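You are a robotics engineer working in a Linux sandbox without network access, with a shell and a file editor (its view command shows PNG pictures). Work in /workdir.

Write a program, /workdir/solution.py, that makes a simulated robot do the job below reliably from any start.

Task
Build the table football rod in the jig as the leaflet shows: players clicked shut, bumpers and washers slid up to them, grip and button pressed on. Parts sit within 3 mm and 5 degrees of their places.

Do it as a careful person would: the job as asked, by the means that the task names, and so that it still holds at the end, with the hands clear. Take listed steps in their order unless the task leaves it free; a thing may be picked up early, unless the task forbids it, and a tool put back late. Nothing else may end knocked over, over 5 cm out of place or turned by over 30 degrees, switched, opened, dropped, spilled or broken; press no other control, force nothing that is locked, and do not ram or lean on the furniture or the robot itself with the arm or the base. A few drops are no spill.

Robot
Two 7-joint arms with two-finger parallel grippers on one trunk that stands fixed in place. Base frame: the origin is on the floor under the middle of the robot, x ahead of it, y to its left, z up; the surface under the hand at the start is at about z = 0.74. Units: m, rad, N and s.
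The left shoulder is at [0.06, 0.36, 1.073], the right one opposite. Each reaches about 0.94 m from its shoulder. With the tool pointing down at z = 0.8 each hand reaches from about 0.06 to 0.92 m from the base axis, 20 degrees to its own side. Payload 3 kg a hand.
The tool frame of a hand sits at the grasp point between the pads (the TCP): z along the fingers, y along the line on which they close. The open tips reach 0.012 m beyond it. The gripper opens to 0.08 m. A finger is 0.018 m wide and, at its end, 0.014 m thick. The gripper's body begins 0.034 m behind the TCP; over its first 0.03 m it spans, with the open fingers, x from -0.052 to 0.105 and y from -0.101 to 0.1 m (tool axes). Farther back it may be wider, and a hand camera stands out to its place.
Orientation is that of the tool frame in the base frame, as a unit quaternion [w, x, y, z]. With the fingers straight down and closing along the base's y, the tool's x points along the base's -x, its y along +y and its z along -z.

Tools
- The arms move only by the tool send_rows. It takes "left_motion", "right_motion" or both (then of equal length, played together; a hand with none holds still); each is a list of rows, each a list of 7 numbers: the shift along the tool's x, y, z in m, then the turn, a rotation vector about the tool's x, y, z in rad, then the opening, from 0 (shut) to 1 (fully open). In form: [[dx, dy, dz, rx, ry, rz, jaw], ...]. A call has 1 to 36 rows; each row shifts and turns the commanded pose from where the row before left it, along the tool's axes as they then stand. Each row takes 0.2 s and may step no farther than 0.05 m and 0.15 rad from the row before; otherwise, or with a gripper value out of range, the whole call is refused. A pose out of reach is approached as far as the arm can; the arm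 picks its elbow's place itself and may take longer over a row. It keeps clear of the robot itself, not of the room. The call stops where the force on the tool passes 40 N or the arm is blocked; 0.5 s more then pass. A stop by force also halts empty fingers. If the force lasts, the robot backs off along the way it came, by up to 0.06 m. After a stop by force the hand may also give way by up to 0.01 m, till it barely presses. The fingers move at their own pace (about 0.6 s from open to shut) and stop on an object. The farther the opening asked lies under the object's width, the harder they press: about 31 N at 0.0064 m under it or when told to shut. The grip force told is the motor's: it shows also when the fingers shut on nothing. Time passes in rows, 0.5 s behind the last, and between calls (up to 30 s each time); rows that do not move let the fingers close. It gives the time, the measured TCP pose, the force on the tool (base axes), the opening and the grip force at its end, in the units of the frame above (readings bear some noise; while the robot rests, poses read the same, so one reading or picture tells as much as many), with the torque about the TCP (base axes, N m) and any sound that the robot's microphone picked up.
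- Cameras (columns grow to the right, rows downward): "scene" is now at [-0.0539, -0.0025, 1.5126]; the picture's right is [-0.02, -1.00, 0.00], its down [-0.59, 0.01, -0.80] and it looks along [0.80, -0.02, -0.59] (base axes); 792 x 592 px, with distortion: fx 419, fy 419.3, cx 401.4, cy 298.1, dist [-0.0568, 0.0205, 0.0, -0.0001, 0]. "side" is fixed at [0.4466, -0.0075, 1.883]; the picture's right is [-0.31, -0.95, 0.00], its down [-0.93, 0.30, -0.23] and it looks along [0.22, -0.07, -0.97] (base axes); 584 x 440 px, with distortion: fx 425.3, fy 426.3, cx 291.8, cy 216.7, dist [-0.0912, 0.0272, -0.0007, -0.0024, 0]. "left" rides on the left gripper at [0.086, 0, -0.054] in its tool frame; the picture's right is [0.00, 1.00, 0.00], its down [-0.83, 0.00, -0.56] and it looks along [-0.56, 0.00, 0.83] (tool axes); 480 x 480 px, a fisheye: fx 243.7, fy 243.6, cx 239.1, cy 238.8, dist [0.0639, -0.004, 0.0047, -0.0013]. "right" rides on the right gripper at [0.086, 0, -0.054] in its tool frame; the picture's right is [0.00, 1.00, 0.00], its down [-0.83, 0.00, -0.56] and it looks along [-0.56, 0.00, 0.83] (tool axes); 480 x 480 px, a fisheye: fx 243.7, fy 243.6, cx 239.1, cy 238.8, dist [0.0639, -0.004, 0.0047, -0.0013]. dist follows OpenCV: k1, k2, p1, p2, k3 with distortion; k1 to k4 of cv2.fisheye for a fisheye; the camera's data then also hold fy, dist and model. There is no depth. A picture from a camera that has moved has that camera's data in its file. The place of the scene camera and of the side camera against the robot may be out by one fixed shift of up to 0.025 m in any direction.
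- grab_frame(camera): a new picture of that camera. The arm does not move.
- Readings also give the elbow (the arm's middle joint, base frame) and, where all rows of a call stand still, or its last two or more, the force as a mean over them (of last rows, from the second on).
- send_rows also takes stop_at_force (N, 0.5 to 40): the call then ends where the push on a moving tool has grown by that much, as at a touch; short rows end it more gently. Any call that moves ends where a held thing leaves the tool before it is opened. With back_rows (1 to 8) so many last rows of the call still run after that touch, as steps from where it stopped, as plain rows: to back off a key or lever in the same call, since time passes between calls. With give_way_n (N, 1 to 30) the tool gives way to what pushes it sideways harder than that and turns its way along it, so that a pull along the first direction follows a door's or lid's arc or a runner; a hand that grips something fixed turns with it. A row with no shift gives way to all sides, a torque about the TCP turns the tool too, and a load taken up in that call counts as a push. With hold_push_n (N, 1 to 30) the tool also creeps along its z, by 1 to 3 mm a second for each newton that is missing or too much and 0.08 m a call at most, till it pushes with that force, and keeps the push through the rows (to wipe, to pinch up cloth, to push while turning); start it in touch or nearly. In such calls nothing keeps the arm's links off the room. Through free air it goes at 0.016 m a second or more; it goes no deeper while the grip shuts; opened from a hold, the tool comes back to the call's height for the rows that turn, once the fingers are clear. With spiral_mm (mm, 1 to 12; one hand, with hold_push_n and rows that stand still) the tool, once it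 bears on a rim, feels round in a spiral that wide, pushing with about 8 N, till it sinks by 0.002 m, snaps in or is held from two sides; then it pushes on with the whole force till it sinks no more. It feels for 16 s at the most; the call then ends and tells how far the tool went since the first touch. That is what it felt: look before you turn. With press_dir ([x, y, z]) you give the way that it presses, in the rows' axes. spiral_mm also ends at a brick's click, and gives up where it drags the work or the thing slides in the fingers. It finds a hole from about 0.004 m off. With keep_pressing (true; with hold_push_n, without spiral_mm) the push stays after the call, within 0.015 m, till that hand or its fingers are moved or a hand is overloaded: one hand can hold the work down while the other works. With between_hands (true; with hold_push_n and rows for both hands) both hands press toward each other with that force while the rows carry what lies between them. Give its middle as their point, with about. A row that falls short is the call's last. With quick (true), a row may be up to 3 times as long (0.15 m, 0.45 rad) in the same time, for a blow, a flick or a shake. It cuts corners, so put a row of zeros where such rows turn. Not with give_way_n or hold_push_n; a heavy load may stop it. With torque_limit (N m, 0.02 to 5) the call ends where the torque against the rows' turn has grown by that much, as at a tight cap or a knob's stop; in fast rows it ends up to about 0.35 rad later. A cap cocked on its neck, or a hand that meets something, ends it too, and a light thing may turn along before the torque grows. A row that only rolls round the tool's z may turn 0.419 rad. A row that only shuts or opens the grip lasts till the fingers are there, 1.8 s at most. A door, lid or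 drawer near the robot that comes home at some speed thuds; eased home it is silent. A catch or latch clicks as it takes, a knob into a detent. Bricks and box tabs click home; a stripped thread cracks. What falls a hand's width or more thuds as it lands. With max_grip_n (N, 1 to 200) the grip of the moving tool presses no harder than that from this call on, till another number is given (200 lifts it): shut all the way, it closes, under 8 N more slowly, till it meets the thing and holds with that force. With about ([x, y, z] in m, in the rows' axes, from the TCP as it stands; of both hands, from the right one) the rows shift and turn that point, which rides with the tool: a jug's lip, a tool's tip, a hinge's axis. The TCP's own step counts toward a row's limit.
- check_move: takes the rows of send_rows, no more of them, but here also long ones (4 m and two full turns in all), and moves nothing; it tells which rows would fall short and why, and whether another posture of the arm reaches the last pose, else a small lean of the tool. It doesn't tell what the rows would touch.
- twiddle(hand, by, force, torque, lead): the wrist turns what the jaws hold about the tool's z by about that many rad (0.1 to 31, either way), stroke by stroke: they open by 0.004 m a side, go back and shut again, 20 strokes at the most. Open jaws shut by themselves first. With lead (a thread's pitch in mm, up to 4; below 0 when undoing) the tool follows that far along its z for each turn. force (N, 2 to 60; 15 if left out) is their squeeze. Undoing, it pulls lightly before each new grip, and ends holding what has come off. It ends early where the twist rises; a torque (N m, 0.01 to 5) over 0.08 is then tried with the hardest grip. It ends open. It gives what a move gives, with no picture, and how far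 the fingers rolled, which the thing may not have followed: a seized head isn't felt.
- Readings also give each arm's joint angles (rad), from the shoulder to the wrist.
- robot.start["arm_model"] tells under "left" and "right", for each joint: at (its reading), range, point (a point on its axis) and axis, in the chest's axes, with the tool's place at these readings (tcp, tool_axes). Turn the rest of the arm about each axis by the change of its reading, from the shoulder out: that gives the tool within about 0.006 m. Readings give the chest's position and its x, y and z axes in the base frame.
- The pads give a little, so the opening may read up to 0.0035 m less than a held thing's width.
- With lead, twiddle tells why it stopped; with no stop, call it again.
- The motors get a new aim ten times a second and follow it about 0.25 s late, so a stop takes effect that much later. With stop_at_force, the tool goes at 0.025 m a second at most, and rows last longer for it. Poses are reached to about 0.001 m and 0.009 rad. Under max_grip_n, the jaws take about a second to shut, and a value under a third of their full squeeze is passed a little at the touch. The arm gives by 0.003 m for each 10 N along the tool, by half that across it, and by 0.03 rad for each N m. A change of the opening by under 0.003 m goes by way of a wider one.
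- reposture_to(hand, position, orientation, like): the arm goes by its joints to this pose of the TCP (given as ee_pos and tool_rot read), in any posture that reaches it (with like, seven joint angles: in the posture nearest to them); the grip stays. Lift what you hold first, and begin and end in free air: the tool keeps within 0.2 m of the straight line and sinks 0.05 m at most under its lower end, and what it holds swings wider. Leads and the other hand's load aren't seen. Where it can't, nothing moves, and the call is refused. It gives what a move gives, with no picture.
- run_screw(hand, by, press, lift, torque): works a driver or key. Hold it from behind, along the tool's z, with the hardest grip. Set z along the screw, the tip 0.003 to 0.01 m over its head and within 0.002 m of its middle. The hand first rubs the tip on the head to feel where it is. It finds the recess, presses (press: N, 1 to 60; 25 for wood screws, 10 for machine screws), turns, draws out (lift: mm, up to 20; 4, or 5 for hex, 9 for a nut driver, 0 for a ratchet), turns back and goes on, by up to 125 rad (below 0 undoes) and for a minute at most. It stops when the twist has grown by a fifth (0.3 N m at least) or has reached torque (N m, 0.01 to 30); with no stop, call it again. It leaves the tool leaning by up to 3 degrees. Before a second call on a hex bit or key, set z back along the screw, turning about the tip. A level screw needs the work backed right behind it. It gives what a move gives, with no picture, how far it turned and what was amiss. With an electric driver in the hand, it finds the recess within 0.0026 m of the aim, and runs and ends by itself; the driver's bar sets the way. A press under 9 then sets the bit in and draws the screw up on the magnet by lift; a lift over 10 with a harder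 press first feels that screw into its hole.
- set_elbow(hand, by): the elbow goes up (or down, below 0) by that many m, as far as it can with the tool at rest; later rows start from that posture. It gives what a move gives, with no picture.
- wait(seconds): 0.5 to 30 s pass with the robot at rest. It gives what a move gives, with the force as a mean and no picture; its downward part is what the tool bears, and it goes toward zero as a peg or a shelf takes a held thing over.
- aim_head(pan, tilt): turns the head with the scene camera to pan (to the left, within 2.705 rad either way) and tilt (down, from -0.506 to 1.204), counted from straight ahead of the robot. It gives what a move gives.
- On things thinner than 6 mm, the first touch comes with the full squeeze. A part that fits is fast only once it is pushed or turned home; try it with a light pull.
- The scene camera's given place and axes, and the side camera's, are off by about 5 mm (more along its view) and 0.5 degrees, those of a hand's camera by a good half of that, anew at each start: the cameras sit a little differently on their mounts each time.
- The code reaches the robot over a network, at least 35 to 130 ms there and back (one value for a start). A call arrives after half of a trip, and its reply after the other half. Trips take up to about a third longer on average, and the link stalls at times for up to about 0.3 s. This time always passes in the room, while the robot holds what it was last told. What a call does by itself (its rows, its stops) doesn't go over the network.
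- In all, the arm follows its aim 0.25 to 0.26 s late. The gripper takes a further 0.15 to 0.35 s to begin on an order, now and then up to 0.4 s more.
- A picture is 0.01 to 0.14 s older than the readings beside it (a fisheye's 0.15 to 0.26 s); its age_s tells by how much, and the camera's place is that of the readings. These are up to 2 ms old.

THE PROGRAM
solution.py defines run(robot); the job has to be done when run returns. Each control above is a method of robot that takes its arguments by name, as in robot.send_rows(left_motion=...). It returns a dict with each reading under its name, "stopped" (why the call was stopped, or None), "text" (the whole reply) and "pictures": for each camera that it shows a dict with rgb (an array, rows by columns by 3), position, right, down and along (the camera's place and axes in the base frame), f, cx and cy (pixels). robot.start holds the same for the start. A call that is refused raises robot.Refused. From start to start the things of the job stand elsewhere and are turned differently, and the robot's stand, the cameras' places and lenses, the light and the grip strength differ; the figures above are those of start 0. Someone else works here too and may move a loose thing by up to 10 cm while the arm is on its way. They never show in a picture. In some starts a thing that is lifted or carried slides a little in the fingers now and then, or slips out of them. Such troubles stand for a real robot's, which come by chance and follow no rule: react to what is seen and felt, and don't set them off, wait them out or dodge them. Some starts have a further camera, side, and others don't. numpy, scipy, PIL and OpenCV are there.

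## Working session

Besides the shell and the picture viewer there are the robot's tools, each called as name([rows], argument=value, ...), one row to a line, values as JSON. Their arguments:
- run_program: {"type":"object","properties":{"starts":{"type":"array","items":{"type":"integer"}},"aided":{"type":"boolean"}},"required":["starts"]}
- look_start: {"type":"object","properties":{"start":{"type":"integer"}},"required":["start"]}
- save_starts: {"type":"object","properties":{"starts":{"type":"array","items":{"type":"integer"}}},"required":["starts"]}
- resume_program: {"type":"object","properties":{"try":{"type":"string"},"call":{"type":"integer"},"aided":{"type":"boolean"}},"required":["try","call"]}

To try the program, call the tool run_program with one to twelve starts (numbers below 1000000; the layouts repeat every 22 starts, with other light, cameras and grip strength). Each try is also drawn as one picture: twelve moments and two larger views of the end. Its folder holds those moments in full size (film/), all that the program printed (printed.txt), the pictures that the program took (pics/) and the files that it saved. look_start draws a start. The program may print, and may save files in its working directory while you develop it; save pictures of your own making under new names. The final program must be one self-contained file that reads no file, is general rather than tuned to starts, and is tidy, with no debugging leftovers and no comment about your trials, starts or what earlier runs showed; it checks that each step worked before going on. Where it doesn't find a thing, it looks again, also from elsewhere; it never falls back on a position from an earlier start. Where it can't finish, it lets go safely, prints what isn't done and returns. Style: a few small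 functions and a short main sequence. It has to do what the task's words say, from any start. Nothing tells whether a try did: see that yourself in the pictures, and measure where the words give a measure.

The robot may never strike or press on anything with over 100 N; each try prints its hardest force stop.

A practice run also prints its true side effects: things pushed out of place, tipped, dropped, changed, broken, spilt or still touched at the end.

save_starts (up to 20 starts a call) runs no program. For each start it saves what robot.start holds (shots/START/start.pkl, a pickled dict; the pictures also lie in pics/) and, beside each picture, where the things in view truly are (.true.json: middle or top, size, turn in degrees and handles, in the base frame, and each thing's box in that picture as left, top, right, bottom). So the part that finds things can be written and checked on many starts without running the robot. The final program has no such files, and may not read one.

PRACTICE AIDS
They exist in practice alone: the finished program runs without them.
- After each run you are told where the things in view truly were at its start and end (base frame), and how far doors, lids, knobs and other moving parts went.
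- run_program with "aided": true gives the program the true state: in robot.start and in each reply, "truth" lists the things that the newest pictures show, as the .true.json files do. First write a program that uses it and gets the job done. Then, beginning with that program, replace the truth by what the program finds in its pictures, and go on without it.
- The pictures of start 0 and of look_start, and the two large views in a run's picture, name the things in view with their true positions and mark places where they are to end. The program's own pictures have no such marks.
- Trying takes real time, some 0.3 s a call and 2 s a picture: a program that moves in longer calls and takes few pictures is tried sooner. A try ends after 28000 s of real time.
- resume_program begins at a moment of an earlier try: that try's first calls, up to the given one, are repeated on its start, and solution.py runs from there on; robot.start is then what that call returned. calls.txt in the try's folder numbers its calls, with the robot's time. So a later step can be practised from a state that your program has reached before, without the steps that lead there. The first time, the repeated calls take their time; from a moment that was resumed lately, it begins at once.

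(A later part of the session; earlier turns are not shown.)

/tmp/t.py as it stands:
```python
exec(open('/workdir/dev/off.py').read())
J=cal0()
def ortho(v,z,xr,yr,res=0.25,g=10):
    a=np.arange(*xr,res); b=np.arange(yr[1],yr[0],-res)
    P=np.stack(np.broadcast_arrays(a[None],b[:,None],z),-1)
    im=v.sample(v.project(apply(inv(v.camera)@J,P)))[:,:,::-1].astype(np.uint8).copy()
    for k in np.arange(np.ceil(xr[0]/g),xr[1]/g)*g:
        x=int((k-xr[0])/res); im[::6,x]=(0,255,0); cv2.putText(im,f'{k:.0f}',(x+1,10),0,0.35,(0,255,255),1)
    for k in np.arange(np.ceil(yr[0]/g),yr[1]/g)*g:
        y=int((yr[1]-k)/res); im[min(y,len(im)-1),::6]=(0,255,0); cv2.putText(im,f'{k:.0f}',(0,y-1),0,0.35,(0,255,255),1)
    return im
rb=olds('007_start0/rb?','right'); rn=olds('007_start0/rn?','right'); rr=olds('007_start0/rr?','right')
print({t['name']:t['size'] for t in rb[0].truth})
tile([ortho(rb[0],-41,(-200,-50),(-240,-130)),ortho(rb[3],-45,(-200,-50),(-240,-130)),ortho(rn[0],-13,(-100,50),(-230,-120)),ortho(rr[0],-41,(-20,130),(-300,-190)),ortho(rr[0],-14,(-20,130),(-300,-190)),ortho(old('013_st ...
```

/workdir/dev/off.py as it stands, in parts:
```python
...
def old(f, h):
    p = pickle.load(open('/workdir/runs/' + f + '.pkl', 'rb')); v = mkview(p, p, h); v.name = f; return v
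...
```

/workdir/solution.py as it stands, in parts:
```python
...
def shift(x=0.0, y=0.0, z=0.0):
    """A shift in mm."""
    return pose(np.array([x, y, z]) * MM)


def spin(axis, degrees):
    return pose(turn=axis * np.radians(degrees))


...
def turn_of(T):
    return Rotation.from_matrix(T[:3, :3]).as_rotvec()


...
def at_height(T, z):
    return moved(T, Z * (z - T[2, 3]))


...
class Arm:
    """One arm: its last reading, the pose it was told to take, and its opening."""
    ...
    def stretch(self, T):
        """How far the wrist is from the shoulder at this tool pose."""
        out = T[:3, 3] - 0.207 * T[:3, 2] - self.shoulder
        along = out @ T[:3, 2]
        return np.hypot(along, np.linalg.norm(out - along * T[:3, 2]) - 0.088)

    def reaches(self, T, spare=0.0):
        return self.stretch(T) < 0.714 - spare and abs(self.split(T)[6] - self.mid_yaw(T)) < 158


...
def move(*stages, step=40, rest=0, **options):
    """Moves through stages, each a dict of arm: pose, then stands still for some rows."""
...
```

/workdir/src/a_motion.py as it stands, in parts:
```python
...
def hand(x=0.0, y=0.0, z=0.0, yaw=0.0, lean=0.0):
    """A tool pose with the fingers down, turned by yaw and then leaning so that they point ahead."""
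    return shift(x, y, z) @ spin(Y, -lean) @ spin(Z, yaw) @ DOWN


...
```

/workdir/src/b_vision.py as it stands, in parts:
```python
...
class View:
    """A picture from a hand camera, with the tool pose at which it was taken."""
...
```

View /tmp/a.png

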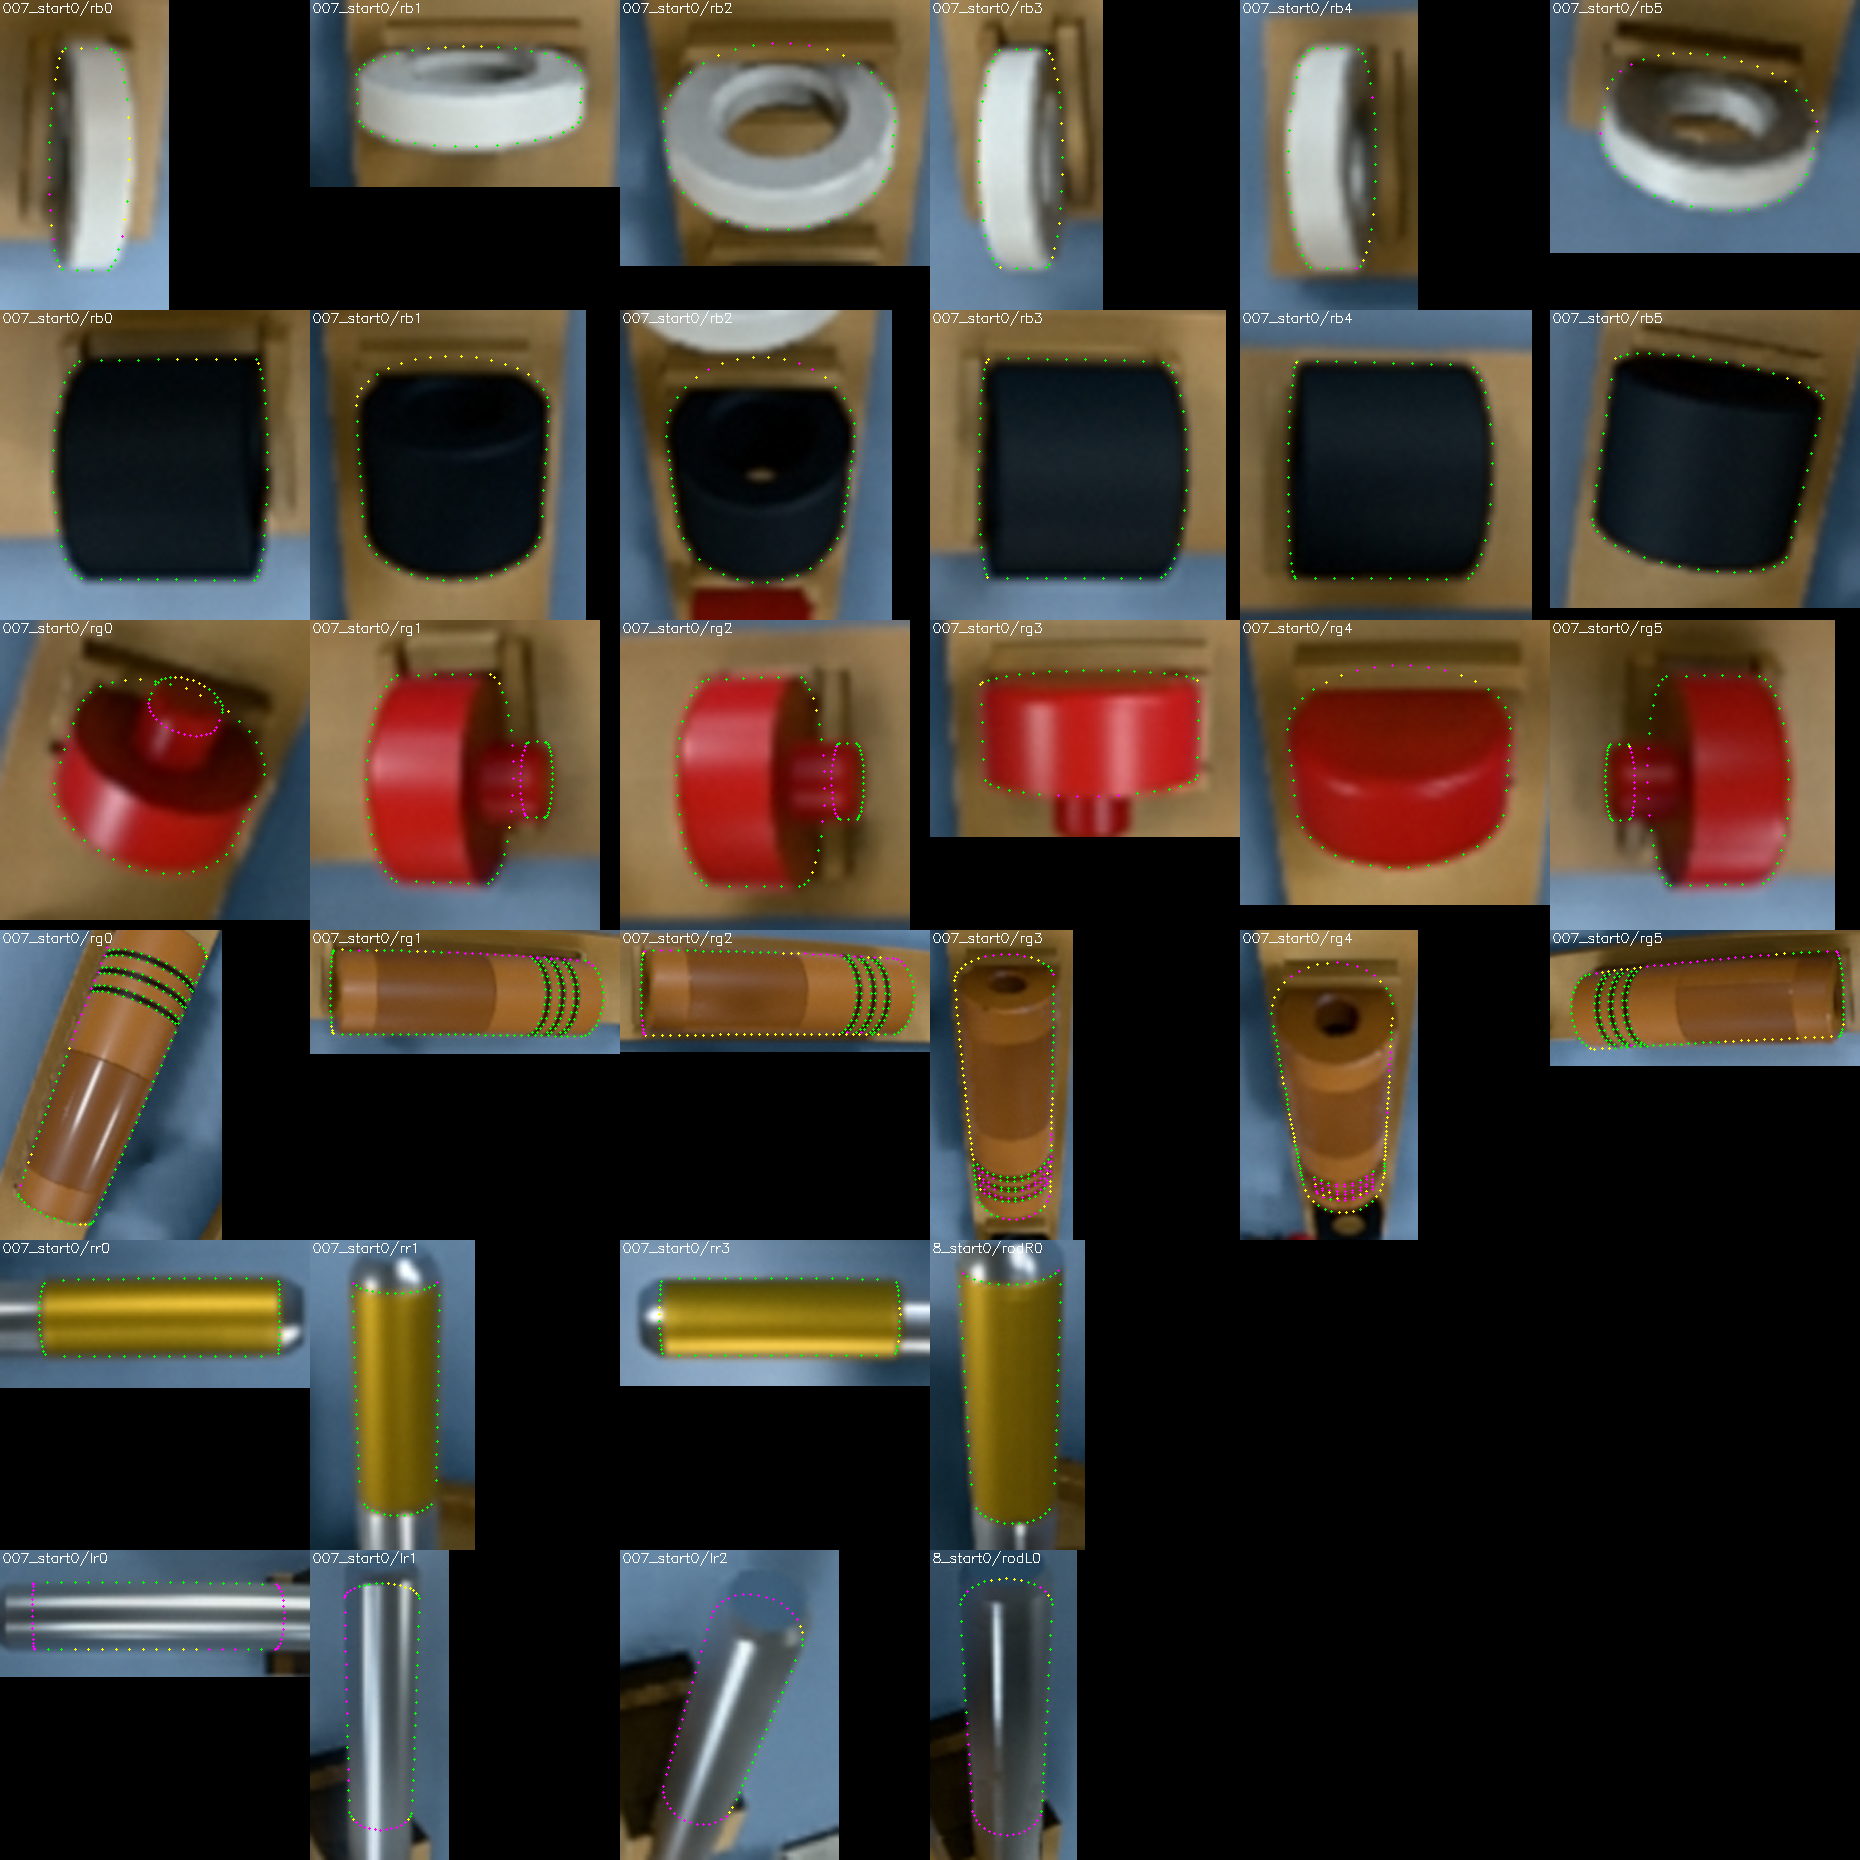

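```bash
cd /workdir/dev; sed -i "s/t\['size'\]/t.get('size')/" /tmp/t.py; python3 /tmp/t.py
```

```text
right [ 809.87 -129.71  793.28   -0.01    0.      0.12] 0.9 [ 2.74  1.82 -0.18  0.08 -0.04  0.07]
left [ 810.36 -129.73  793.37    0.01   -0.      0.04] 0.88 [ 0.03 -1.19  2.33  0.02 -0.1   0.02]
{'steel rod': [0.014, 0.014, 0.67], 'pegged player shell': [0.034, 0.126, 0.018], 'rubber bumper': [0.03, 0.03, 0.024], 'nylon washer': [0.03, 0.03, 0.007], 'striped player shell': [0.034, 0.126, 0.013], 'wooden grip': [0.029, 0.029, 0.096], 'end button': [0.027, 0.027, 0.02], 'floor fan vanes': None}
```

View /tmp/a.png

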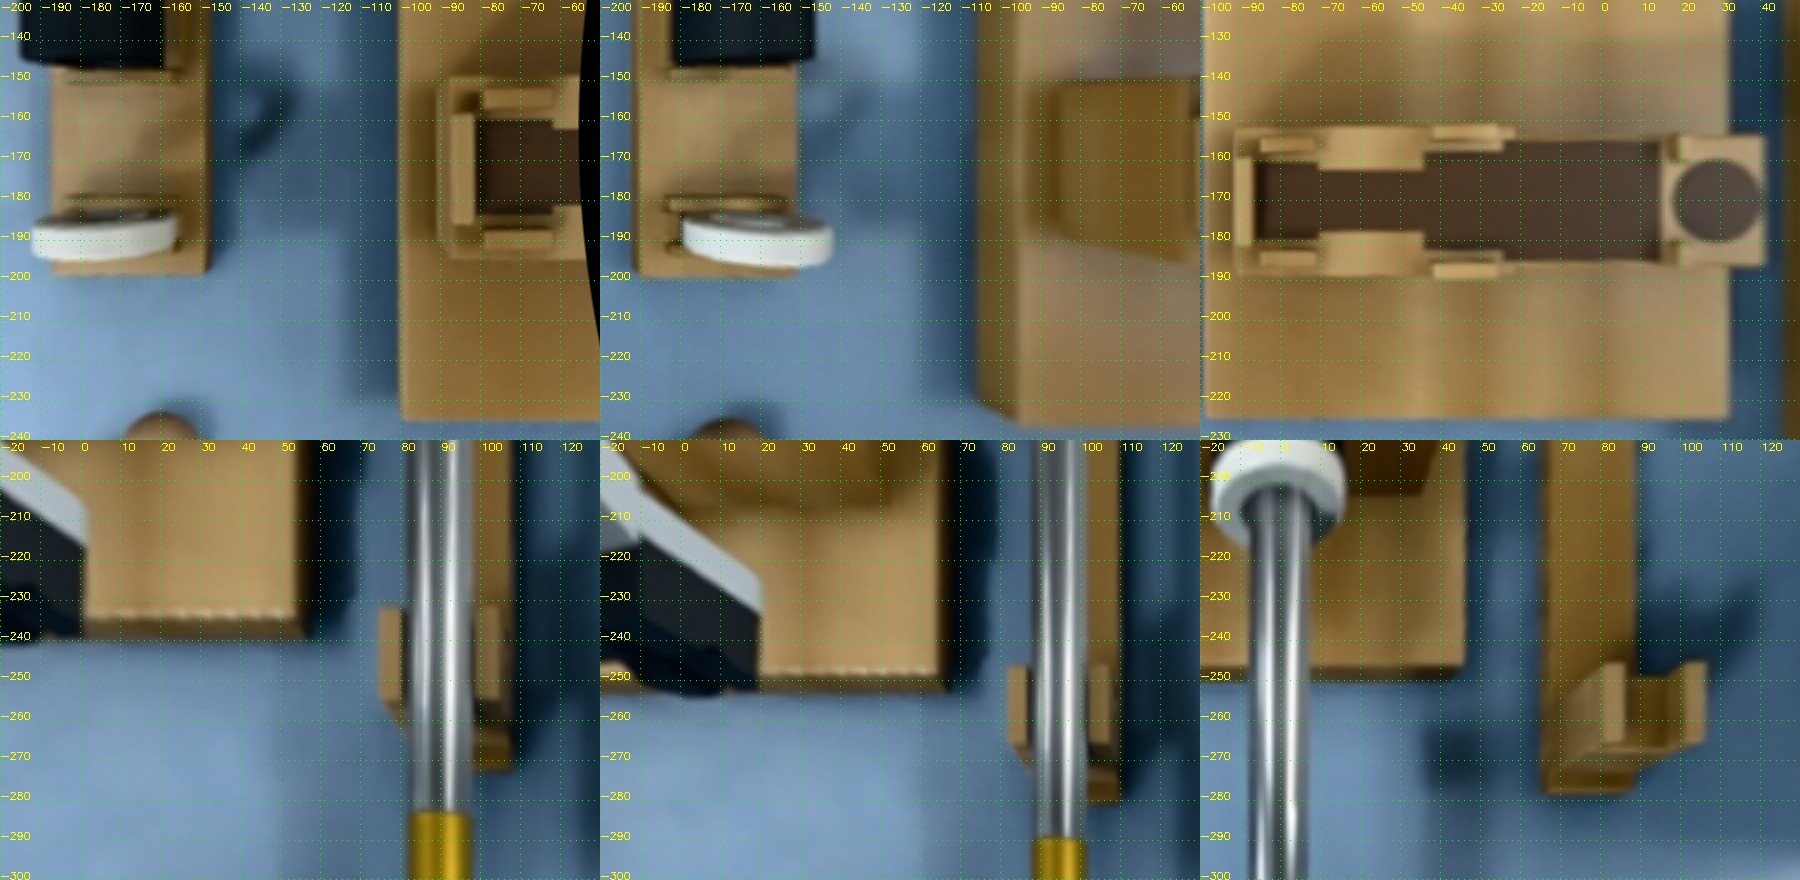

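```bash
cd /workdir/dev
cat > log.py <<'E'

# ---- debug layer (not part of the final program)
import pickle, time as _time
np.set_printoptions(precision=1, suppress=True, linewidth=200)
_views = [0]
_view_init = View.__init__
class _Cam:
    def __init__(self, robot): self.robot = robot
    def grab_frame(self, camera):
        self.reply = self.robot.grab_frame(camera=camera); return self.reply
def _logged_view(self, arm):
    robot = arm.robot; arm.robot = cam = _Cam(robot)
    _view_init(self, arm); arm.robot = robot
    pic = dict(cam.reply['pictures'][arm.name])
    for k in (arm.name + '_ee_pos', arm.name + '_tool_rot', arm.name + '_width'): pic[k] = arm.reply[k]
    pic['truth'], pic['hand'], pic['mount'] = cam.reply.get('truth'), arm.name, arm.mount
    self.name, self.truth = f'v{_views[0]:03d}', pic['truth']; _views[0] += 1
    pic['rgb'] = cv2.imencode('.png', np.asarray(pic['rgb']))[1]
    pickle.dump(pic, open(self.name + '.pkl', 'wb'))
View.__init__ = _logged_view
def vec(T): return np.r_[T[:3, 3], turn_of(T)]
E
cat > e11.py <<'E'
def run(robot):
    arms = [Arm(robot, 'right'), Arm(robot, 'left')]
    y0 = [t['centre'][1] * 1000 for t in robot.start['truth'] if 'rod' in t['name']][0]
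    park = {a: hand(480, 480 * a.side, 1000) for a in arms}
    print(move(park))
    for a in arms:
        for y in 170, 500:
            print(move({a: hand(700, y * a.side, 1000)}, rest=2)); View(a)
        print(move({a: park[a]}))
    for a in arms:
        s = a.side; C = shift(810 - 25, y0 + 170 * s, 780)
        for yaw, lean, roll, d in (0, 25, 0, 90), (50, 10, 15, 60), (-70, 0, -15, 60), (-130, 20, 20, 70), (-180, 5, 0, 50):
            G = C @ spin(X, roll * s) @ hand(0, 0, 0, yaw * s, lean) @ shift(0, 0, -d)
            print(a.reaches(G), a.stretch(G), move({a: G}, rest=2)); View(a)
        print(move({a: at_height(a.aim, 950)}, {a: park[a]}))
E
cat ../src/[ab]_*.py log.py e11.py > ../solution.py
```

```text
(no output)
```

run_program(starts=[3,7,8,9,12,21], aided=true)

```text
start 3: the program ran to its end; ended at 68 s after 33 calls; force stops 0; side effects: none; picture: runs/014_start3/film.png
truly, at the start (base frame, m): steel rod middle [0.905, -0.13, 0.777], turned 90.0 degrees; pegged player shell middle [0.798, 0.188, 0.749], turned 44.0 degrees; pegged player shell middle [0.582, 0.144, 0.749], turned 172.0 degrees; pegged player shell middle [0.703, 0.351, 0.749], turned -69.0 degrees; rubber bumper middle [0.639, 0.005, 0.763], turned 0.0 degrees; nylon washer middle [0.641, 0.056, 0.763], turned -180.0 degrees; rubber bumper middle [0.639, -0.265, 0.763], turned 0.0 degrees; nylon washer middle [0.642, -0.316, 0.763], turned -180.0 degrees; striped player shell middle [0.811, -0.45, 0.746], turned -133.0 degrees; striped player shell middle [0.635, -0.422, 0.746], turned -62.0 degrees; striped player shell middle [0.664, -0.571, 0.746], turned -162.0 degrees; wooden grip middle [0.641, -0.1, 0.762], turned 180.0 degrees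; end button middle [0.641, -0.199, 0.761], turned 134.0 degrees
truly, at the end (base frame, m): steel rod middle [0.905, -0.13, 0.777], turned 90.0 degrees; pegged player shell middle [0.798, 0.188, 0.749], turned 44.0 degrees; pegged player shell middle [0.582, 0.144, 0.749], turned 172.0 degrees; pegged player shell middle [0.703, 0.351, 0.749], turned -69.0 degrees; rubber bumper middle [0.639, 0.005, 0.763], turned 0.0 degrees; nylon washer middle [0.641, 0.056, 0.763], turned -180.0 degrees; rubber bumper middle [0.639, -0.265, 0.763], turned 0.0 degrees; nylon washer middle [0.642, -0.316, 0.763], turned -180.0 degrees; striped player shell middle [0.811, -0.45, 0.746], turned -133.0 degrees; striped player shell middle [0.635, -0.422, 0.746], turned -62.0 degrees; striped player shell middle [0.664, -0.571, 0.746], turned -162.0 degrees; wooden grip middle [0.641, -0.1, 0.762], turned 180.0 degrees; end button middle [0.641, -0.199, 0.761], turned 134.0 degrees; floor fan vanes middle [0.45, 0.764, 0.99], turned to 0.0 degrees (shut 0.0, open 180.0)
truly, parts that move: floor fan vanes turns from 0 (shut) to 180 (open) degrees: 0 at the start, 0 to 0 on the way, 0 at the end
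None
None
None
None
None
None
None
True 526.0333538149802 None
True 605.1583266056261 None
True 637.897724681237 None
True 566.7587663402675 None
True 618.9771645114037 None
None
True 600.5249225822348 None
True 694.9836304035318 None
True 680.7795913353768 None
True 666.3469805356675 None
True 685.7141695220715 None
None

start 7: the program ran to its end; ended at 68 s after 33 calls; force stops 0; side effects: none; picture: runs/014_start7/film.png
truly, at the start (base frame, m): steel rod middle [0.905, -0.18, 0.777], turned 90.0 degrees; pegged player shell middle [0.706, 0.077, 0.749], turned -67.0 degrees; pegged player shell middle [0.729, 0.199, 0.749], turned -91.0 degrees; pegged player shell middle [0.682, 0.312, 0.749], turned -11.0 degrees; rubber bumper middle [0.639, -0.045, 0.763], turned 0.0 degrees; nylon washer middle [0.641, 0.006, 0.763], turned -180.0 degrees; rubber bumper middle [0.639, -0.315, 0.763], turned 0.0 degrees; nylon washer middle [0.642, -0.366, 0.763], turned -180.0 degrees; striped player shell middle [0.738, -0.544, 0.746], turned 80.0 degrees; striped player shell middle [0.609, -0.481, 0.746], turned 162.0 degrees; striped player shell middle [0.745, -0.643, 0.746], turned 84.0 degrees; wooden grip middle [0.641, -0.15, 0.762], turned 180.0 degrees; end button middle [0.641, -0.249, 0.761], turned 134.0 degrees
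truly, at the end (base frame, m): steel rod middle [0.905, -0.18, 0.777], turned 90.0 degrees; pegged player shell middle [0.706, 0.077, 0.749], turned -67.0 degrees; pegged player shell middle [0.729, 0.199, 0.749], turned -91.0 degrees; pegged player shell middle [0.682, 0.312, 0.749], turned -11.0 degrees; rubber bumper middle [0.639, -0.045, 0.763], turned 0.0 degrees; nylon washer middle [0.641, 0.006, 0.763], turned -180.0 degrees; rubber bumper middle [0.639, -0.315, 0.763], turned 0.0 degrees; nylon washer middle [0.642, -0.366, 0.763], turned -180.0 degrees; striped player shell middle [0.738, -0.544, 0.746], turned 80.0 degrees; striped player shell middle [0.609, -0.481, 0.746], turned 162.0 degrees; striped player shell middle [0.745, -0.643, 0.746], turned 84.0 degrees; wooden grip middle [0.641, -0.15, 0.762], turned 180.0 degrees; end button middle [0.641, -0.249, 0.761], turned 134.0 degrees; floor fan vanes middle [0.45, 0.714, 0.99], turned to 0.0 degrees (shut 0.0, open 180.0)
truly, parts that move: floor fan vanes turns from 0 (shut) to 180 (open) degrees: 0 at the start, 0 to 0 on the way, 0 at the end
None
None
None
None
None
None
None
True 523.4558214985941 None
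True 598.3103978055854 None
True 640.3573873865458 None
True 558.4921117813357 None
True 616.7135333686572 None
None
True 624.7537053516203 None
False 720.7854197995866 None
True 698.7542883819348 None
True 694.1525366035445 None
True 707.6698322071501 None
None

start 8: the program ran to its end; ended at 70 s after 33 calls; force stops 0; side effects: none; picture: runs/014_start8/film.png
truly, at the start (base frame, m): steel rod middle [0.905, -0.13, 0.777], turned 90.0 degrees; pegged player shell middle [0.719, 0.145, 0.749], turned 124.0 degrees; pegged player shell middle [0.832, 0.256, 0.749], turned 179.0 degrees; pegged player shell middle [0.64, 0.356, 0.749], turned 103.0 degrees; rubber bumper middle [0.639, 0.005, 0.763], turned 0.0 degrees; nylon washer middle [0.641, 0.056, 0.763], turned -180.0 degrees; rubber bumper middle [0.639, -0.265, 0.763], turned 0.0 degrees; nylon washer middle [0.641, -0.316, 0.763], turned -180.0 degrees; striped player shell middle [0.65, -0.432, 0.746], turned 74.0 degrees; striped player shell middle [0.832, -0.436, 0.746], turned -82.0 degrees; striped player shell middle [0.629, -0.549, 0.746], turned -150.0 degrees; wooden grip middle [0.641, -0.1, 0.762], turned 180.0 degrees; end button middle [0.641, -0.199, 0.761], turned 134.0 degrees
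truly, at the end (base frame, m): steel rod middle [0.905, -0.13, 0.777], turned 90.0 degrees; pegged player shell middle [0.719, 0.145, 0.749], turned 124.0 degrees; pegged player shell middle [0.832, 0.256, 0.749], turned 179.0 degrees; pegged player shell middle [0.64, 0.356, 0.749], turned 103.0 degrees; rubber bumper middle [0.639, 0.005, 0.763], turned 0.0 degrees; nylon washer middle [0.641, 0.056, 0.763], turned -180.0 degrees; rubber bumper middle [0.639, -0.265, 0.763], turned 0.0 degrees; nylon washer middle [0.641, -0.316, 0.763], turned -180.0 degrees; striped player shell middle [0.65, -0.432, 0.746], turned 74.0 degrees; striped player shell middle [0.832, -0.436, 0.746], turned -82.0 degrees; striped player shell middle [0.629, -0.549, 0.746], turned -150.0 degrees; wooden grip middle [0.641, -0.1, 0.762], turned 180.0 degrees; end button middle [0.641, -0.199, 0.761], turned 134.0 degrees; floor fan vanes middle [0.45, 0.763, 0.99], turned to 0.0 degrees (shut 0.0, open 180.0)
truly, parts that move: floor fan vanes turns from 0 (shut) to 180 (open) degrees: 0 at the start, 0 to 0 on the way, 0 at the end
None
None
None
None
None
None
None
True 526.2481590490619 None
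True 605.3996626469141 None
True 638.0887131180294 None
True 567.0033558665244 None
True 619.1941401647771 None
None
True 600.5552827133158 None
True 695.0034486792041 None
True 680.8627014223157 None
True 666.3467266719922 None
True 685.7655202490464 None
None

start 9: the program ran to its end; ended at 69 s after 33 calls; force stops 0; side effects: none; picture: runs/014_start9/film.png
truly, at the start (base frame, m): steel rod middle [0.905, 0.07, 0.777], turned 90.0 degrees; pegged player shell middle [0.642, 0.355, 0.749], turned 176.0 degrees; pegged player shell middle [0.756, 0.527, 0.749], turned -90.0 degrees; pegged player shell middle [0.786, 0.399, 0.749], turned -117.0 degrees; rubber bumper middle [0.639, 0.205, 0.763], turned 0.0 degrees; nylon washer middle [0.641, 0.256, 0.763], turned -180.0 degrees; rubber bumper middle [0.639, -0.065, 0.763], turned 0.0 degrees; nylon washer middle [0.641, -0.116, 0.763], turned -180.0 degrees; striped player shell middle [0.611, -0.205, 0.746], turned -100.0 degrees; striped player shell middle [0.806, -0.285, 0.746], turned -177.0 degrees; striped player shell middle [0.627, -0.379, 0.746], turned 158.0 degrees; wooden grip middle [0.641, 0.1, 0.762], turned 180.0 degrees; end button middle [0.641, 0.001, 0.761], turned 134.0 degrees
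truly, at the end (base frame, m): steel rod middle [0.905, 0.07, 0.777], turned 90.0 degrees; pegged player shell middle [0.642, 0.355, 0.749], turned 176.0 degrees; pegged player shell middle [0.756, 0.527, 0.749], turned -90.0 degrees; pegged player shell middle [0.786, 0.399, 0.749], turned -117.0 degrees; rubber bumper middle [0.639, 0.205, 0.763], turned 0.0 degrees; nylon washer middle [0.641, 0.256, 0.763], turned -180.0 degrees; rubber bumper middle [0.639, -0.065, 0.763], turned 0.0 degrees; nylon washer middle [0.641, -0.116, 0.763], turned -180.0 degrees; striped player shell middle [0.611, -0.205, 0.746], turned -100.0 degrees; striped player shell middle [0.806, -0.285, 0.746], turned -177.0 degrees; striped player shell middle [0.627, -0.379, 0.746], turned 158.0 degrees; wooden grip middle [0.641, 0.1, 0.762], turned 180.0 degrees; end button middle [0.641, 0.001, 0.761], turned 134.0 degrees
None
None
None
None
None
None
None
True 575.1814480163566 None
True 667.1801503836555 None
True 663.1217133721058 None
True 636.096620721422 None
True 662.8977345017348 None
None
True 534.7079889194229 None
True 618.4790125839135 None
True 639.8481310489357 None
True 582.0617814327776 None
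True 626.7016582599013 None
None

start 12: the program ran to its end; ended at 65 s after 33 calls; force stops 0; side effects: none; picture: runs/014_start12/film.png
truly, at the start (base frame, m): steel rod middle [0.905, -0.13, 0.777], turned 90.0 degrees; pegged player shell middle [0.801, 0.139, 0.749], turned -69.0 degrees; pegged player shell middle [0.639, 0.398, 0.749], turned 65.0 degrees; pegged player shell middle [0.814, 0.276, 0.749], turned -75.0 degrees; rubber bumper middle [0.639, 0.005, 0.763], turned 0.0 degrees; nylon washer middle [0.641, 0.056, 0.763], turned -180.0 degrees; rubber bumper middle [0.639, -0.265, 0.763], turned 0.0 degrees; nylon washer middle [0.641, -0.316, 0.763], turned -180.0 degrees; striped player shell middle [0.707, -0.445, 0.746], turned 53.0 degrees; striped player shell middle [0.597, -0.501, 0.746], turned 178.0 degrees; striped player shell middle [0.761, -0.609, 0.746], turned -28.0 degrees; wooden grip middle [0.641, -0.1, 0.762], turned 180.0 degrees; end button middle [0.641, -0.199, 0.761], turned 134.0 degrees
truly, at the end (base frame, m): steel rod middle [0.905, -0.13, 0.777], turned 90.0 degrees; pegged player shell middle [0.801, 0.139, 0.749], turned -69.0 degrees; pegged player shell middle [0.639, 0.398, 0.749], turned 65.0 degrees; pegged player shell middle [0.814, 0.276, 0.749], turned -75.0 degrees; rubber bumper middle [0.639, 0.005, 0.763], turned 0.0 degrees; nylon washer middle [0.641, 0.056, 0.763], turned -180.0 degrees; rubber bumper middle [0.639, -0.265, 0.763], turned 0.0 degrees; nylon washer middle [0.641, -0.316, 0.763], turned -180.0 degrees; striped player shell middle [0.707, -0.445, 0.746], turned 53.0 degrees; striped player shell middle [0.597, -0.501, 0.746], turned 178.0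 degrees; striped player shell middle [0.761, -0.609, 0.746], turned -28.0 degrees; wooden grip middle [0.641, -0.1, 0.762], turned 180.0 degrees; end button middle [0.641, -0.199, 0.761], turned 134.0 degrees; floor fan vanes middle [0.45, 0.763, 0.99], turned to 0.0 degrees (shut 0.0, open 180.0)
truly, parts that move: floor fan vanes turns from 0 (shut) to 180 (open) degrees: 0 at the start, 0 to 0 on the way, 0 at the end
None
None
None
None
None
None
None
True 525.9229481817986 None
True 605.0521669305713 None
True 637.7924861882142 None
True 566.6496999377349 None
True 618.8705962081968 None
None
True 600.4272469201417 None
True 694.8910219860112 None
True 680.6792548770431 None
True 666.2544822042804 None
True 685.6169508303428 None
None

start 21: the program ran to its end; ended at 69 s after 33 calls; force stops 0; side effects: none; picture: runs/014_start21/film.png
truly, at the start (base frame, m): steel rod middle [0.905, -0.13, 0.777], turned 90.0 degrees; pegged player shell middle [0.643, 0.121, 0.749], turned 109.0 degrees; pegged player shell middle [0.698, 0.221, 0.749], turned 105.0 degrees; pegged player shell middle [0.705, 0.331, 0.749], turned -52.0 degrees; rubber bumper middle [0.639, 0.005, 0.763], turned 0.0 degrees; nylon washer middle [0.641, 0.056, 0.763], turned -180.0 degrees; rubber bumper middle [0.639, -0.265, 0.763], turned 0.0 degrees; nylon washer middle [0.641, -0.316, 0.763], turned -180.0 degrees; striped player shell middle [0.681, -0.305, 0.746], turned 5.0 degrees; striped player shell middle [0.826, -0.548, 0.746], turned 22.0 degrees; striped player shell middle [0.652, -0.532, 0.746], turned 42.0 degrees; wooden grip middle [0.641, -0.1, 0.762], turned 180.0 degrees; end button middle [0.641, -0.199, 0.761], turned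 134.0 degrees
truly, at the end (base frame, m): steel rod middle [0.905, -0.13, 0.777], turned 90.0 degrees; pegged player shell middle [0.643, 0.121, 0.749], turned 109.0 degrees; pegged player shell middle [0.698, 0.221, 0.749], turned 105.0 degrees; pegged player shell middle [0.705, 0.331, 0.749], turned -52.0 degrees; rubber bumper middle [0.639, 0.005, 0.763], turned 0.0 degrees; nylon washer middle [0.641, 0.056, 0.763], turned -180.0 degrees; rubber bumper middle [0.639, -0.265, 0.763], turned 0.0 degrees; nylon washer middle [0.641, -0.316, 0.763], turned -180.0 degrees; striped player shell middle [0.681, -0.305, 0.746], turned 5.0 degrees; striped player shell middle [0.826, -0.548, 0.746], turned 22.0 degrees; striped player shell middle [0.652, -0.532, 0.746], turned 42.0 degrees; wooden grip middle [0.641, -0.1, 0.762], turned 180.0 degrees; end button middle [0.641, -0.199, 0.761], turned 134.0 degrees; floor fan vanes middle [0.45, 0.763, 0.99], turned to 0.0 degrees (shut 0.0, open 180.0)
truly, parts that move: floor fan vanes turns from 0 (shut) to 180 (open) degrees: 0 at the start, 0 to 0 on the way, 0 at the end
None
None
None
None
None
None
None
True 526.1628092932535 None
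True 605.2999830664762 None
True 638.0007520248992 None
True 566.9094450864275 None
True 619.1006624682894 None
None
True 600.5311006580139 None
True 694.9776125493103 None
True 680.8138619858822 None
True 666.3327153758556 None
True 685.7287632090047 None
None
```

```bash
cd /workdir; cat src/a_motion.py
```

```text
"""Builds the table football rod in its jig with two arms, guided by the hand cameras and by feel.

Lengths are in mm, angles in degrees and poses 4 x 4 matrices in the base frame.
"""
import itertools

import cv2
import numpy as np
from scipy.spatial.transform import Rotation

X, Y, Z = np.eye(3)


class Trouble(Exception):
    """A step did not work."""


# ---------------------------------------------------------------- poses

def pose(place=(0, 0, 0), turn=(0, 0, 0)):
    """The pose with this place and rotation vector."""
    T = np.eye(4)
    T[:3, :3], T[:3, 3] = Rotation.from_rotvec(np.radians(turn)).as_matrix(), place
    return T


def shift(x=0.0, y=0.0, z=0.0):
    return pose((x, y, z))


def spin(axis, degrees):
    return pose(turn=axis * degrees)


def inv(T):
    return np.linalg.inv(T)


def apply(T, points):
    return np.asarray(points) @ T[:3, :3].T + T[:3, 3]


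def turn_of(T):
    return np.degrees(Rotation.from_matrix(T[:3, :3]).as_rotvec())


def moved(T, by):
    """T shifted by a vector in base axes."""
    return pose(by) @ T


def at_height(T, z):
    return moved(T, Z * (z - T[2, 3]))


def heading(T):
    return np.degrees(np.arctan2(T[1, 0], T[0, 0]))


def wrap(degrees):
    return (degrees + 180) % 360 - 180


def norm(v):
    return np.linalg.norm(v, axis=-1)


def unit(v):
    return v / (norm(v)[..., None] + 1e-12)


def apart(A, B):
    """The distance and the angle between two poses."""
    return norm(A[:3, 3] - B[:3, 3]), norm(turn_of(inv(A) @ B))


DOWN = spin(Y, 180)


def hand(x=0.0, y=0.0, z=0.0, yaw=0.0, lean=0.0):
    """A tool pose with the fingers down, turned by yaw and then leaning so that they point ahead."""
    return shift(x, y, z) @ spin(Y, -lean) @ spin(Z, yaw) @ DOWN


# ---------------------------------------------------------------- the arms

CAMERA = shift(86, 0, -54) @ spin(Y, -34.23) @ spin(Z, 90)


class Arm:
    """One arm: its last reading, the pose and opening it was told to take, and its camera's mount."""

    def __init__(self, robot, name):
        self.robot, self.name, self.mount = robot, name, CAMERA
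        self.side = 1 if name == 'left' else -1
        self.shoulder = 1000 * (np.array(robot.start['chest position']) + robot.start['arm_model'][name]['point'][0])
        self.read(robot.start)
        self.aim, self.opening = self.pose, self.width

    def read(self, reply):
        w, x, y, z = reply[self.name + '_tool_rot']
        turn = np.degrees(Rotation.from_quat([x, y, z, w]).as_rotvec())
        self.pose = pose(1000 * np.array(reply[self.name + '_ee_pos']), turn)
        self.force = np.array(reply[self.name + '_ft_force'])
        self.width = 1000 * reply[self.name + '_width']
        self.snapped = 'snap' in reply['text'].partition('heard:')[2].split('\n')[0]
        self.reply = reply

    def mid_yaw(self, T):
        """The yaw at which the last wrist joint stands in the middle of its range."""
        out = T[:3, 3] - 207 * T[:3, 2] - self.shoulder
        return np.degrees(np.arctan2(out[1], out[0])) - 45 * self.side

    def split(self, T):
        """A tool pose as place, lean (a level rotation vector) and yaw within the wrist's range."""
        axis = np.cross(-Z, T[:3, 2])
        lean = unit(axis) * np.degrees(np.arctan2(norm(axis), -T[2, 2]))
        middle = self.mid_yaw(T)
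        return np.r_[T[:3, 3], lean, middle + wrap(heading(pose(turn=-lean) @ T @ DOWN) - middle)]

    def stretch(self, T):
        """How far the wrist is from the shoulder at this tool pose."""
        out = T[:3, 3] - 207 * T[:3, 2] - self.shoulder
        along = out @ T[:3, 2]
        return np.hypot(along, norm(out - along * T[:3, 2]) - 88)

    def reaches(self, T, spare=0.0):
        return self.stretch(T) < 714 - spare and abs(self.split(T)[6] - self.mid_yaw(T)) < 155


def leg(starts, goals, step):
    """Poses along straight lines, equally many for each arm."""
    ends = {arm: (arm.split(starts[arm]), arm.split(goal)) for arm, goal in goals.items()}
    rows = max(max(norm(b[:3] - a[:3]) / step, (norm(b[3:6] - a[3:6]) + abs(b[6] - a[6])) / 8) for a, b in ends.values())
    return {arm: [pose(s[:3], s[3:6]) @ spin(Z, s[6]) @ DOWN for s in np.linspace(a, b, int(rows) + 2)[1:]]
            for arm, (a, b) in ends.items()}


def play(paths, **options):
    """Sends each arm through its list of poses. Returns why it stopped early, or None."""
    for first in range(0, len(next(iter(paths.values()))), 36):
        motion = {}
        for arm, path in paths.items():
            rows = motion[arm.name + '_motion'] = []
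            for T in path[first:first + 36]:
                step, arm.aim = inv(arm.aim) @ T, T
                rows.append([*(step[:3, 3] / 1000).tolist(), *np.radians(turn_of(step)).tolist(), min(arm.opening / 80, 1.0)])
        reply = arm.robot.send_rows(**motion, **options)
        cut = reply['stopped'] or ('out of reach' if 'out of reach' in reply['text'] else None)
        for arm in paths:
            arm.read(reply)
            if cut or 'hold_push_n' in options:
                arm.aim = arm.pose
        if cut:
            return cut
    return None


def move(*stages, step=40, rest=0, **options):
    """Moves through stages, each a dict of arm: pose, then stands still for some rows."""
    paths = {arm: [arm.aim] for arm in stages[0]}
    for goals in stages:
        for arm, poses in leg({arm: path[-1] for arm, path in paths.items()}, goals, step).items():
            paths[arm] += poses
    return play({arm: path[1:] + [path[-1]] * rest for arm, path in paths.items()}, **options)


def go(*stages, **options):
    """A move that has to get to its end."""
    cut = move(*stages, **options)
    if cut:
        raise Trouble(cut)


def settle(goals, within=0.6):
    """Corrects the aim until the measured poses are within so many mm and degrees of the goals."""
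    for gain in (1.0, 0.6, 0.5):
        if all(max(apart(arm.pose, goal)) < within for arm, goal in goals.items()):
            return
        go({arm: pose(arm.aim[:3, 3] + gain * (goal[:3, 3] - arm.pose[:3, 3]),
                      turn_of(pose(turn=gain * turn_of(goal @ inv(arm.pose))) @ arm.aim))
            for arm, goal in goals.items()}, rest=1)


def set_jaws(arms, opening):
    """Opens or shuts the fingers and waits for them."""
    for arm in arms:
        arm.opening = opening
    return play({arm: [arm.aim] * 6 for arm in arms})
```

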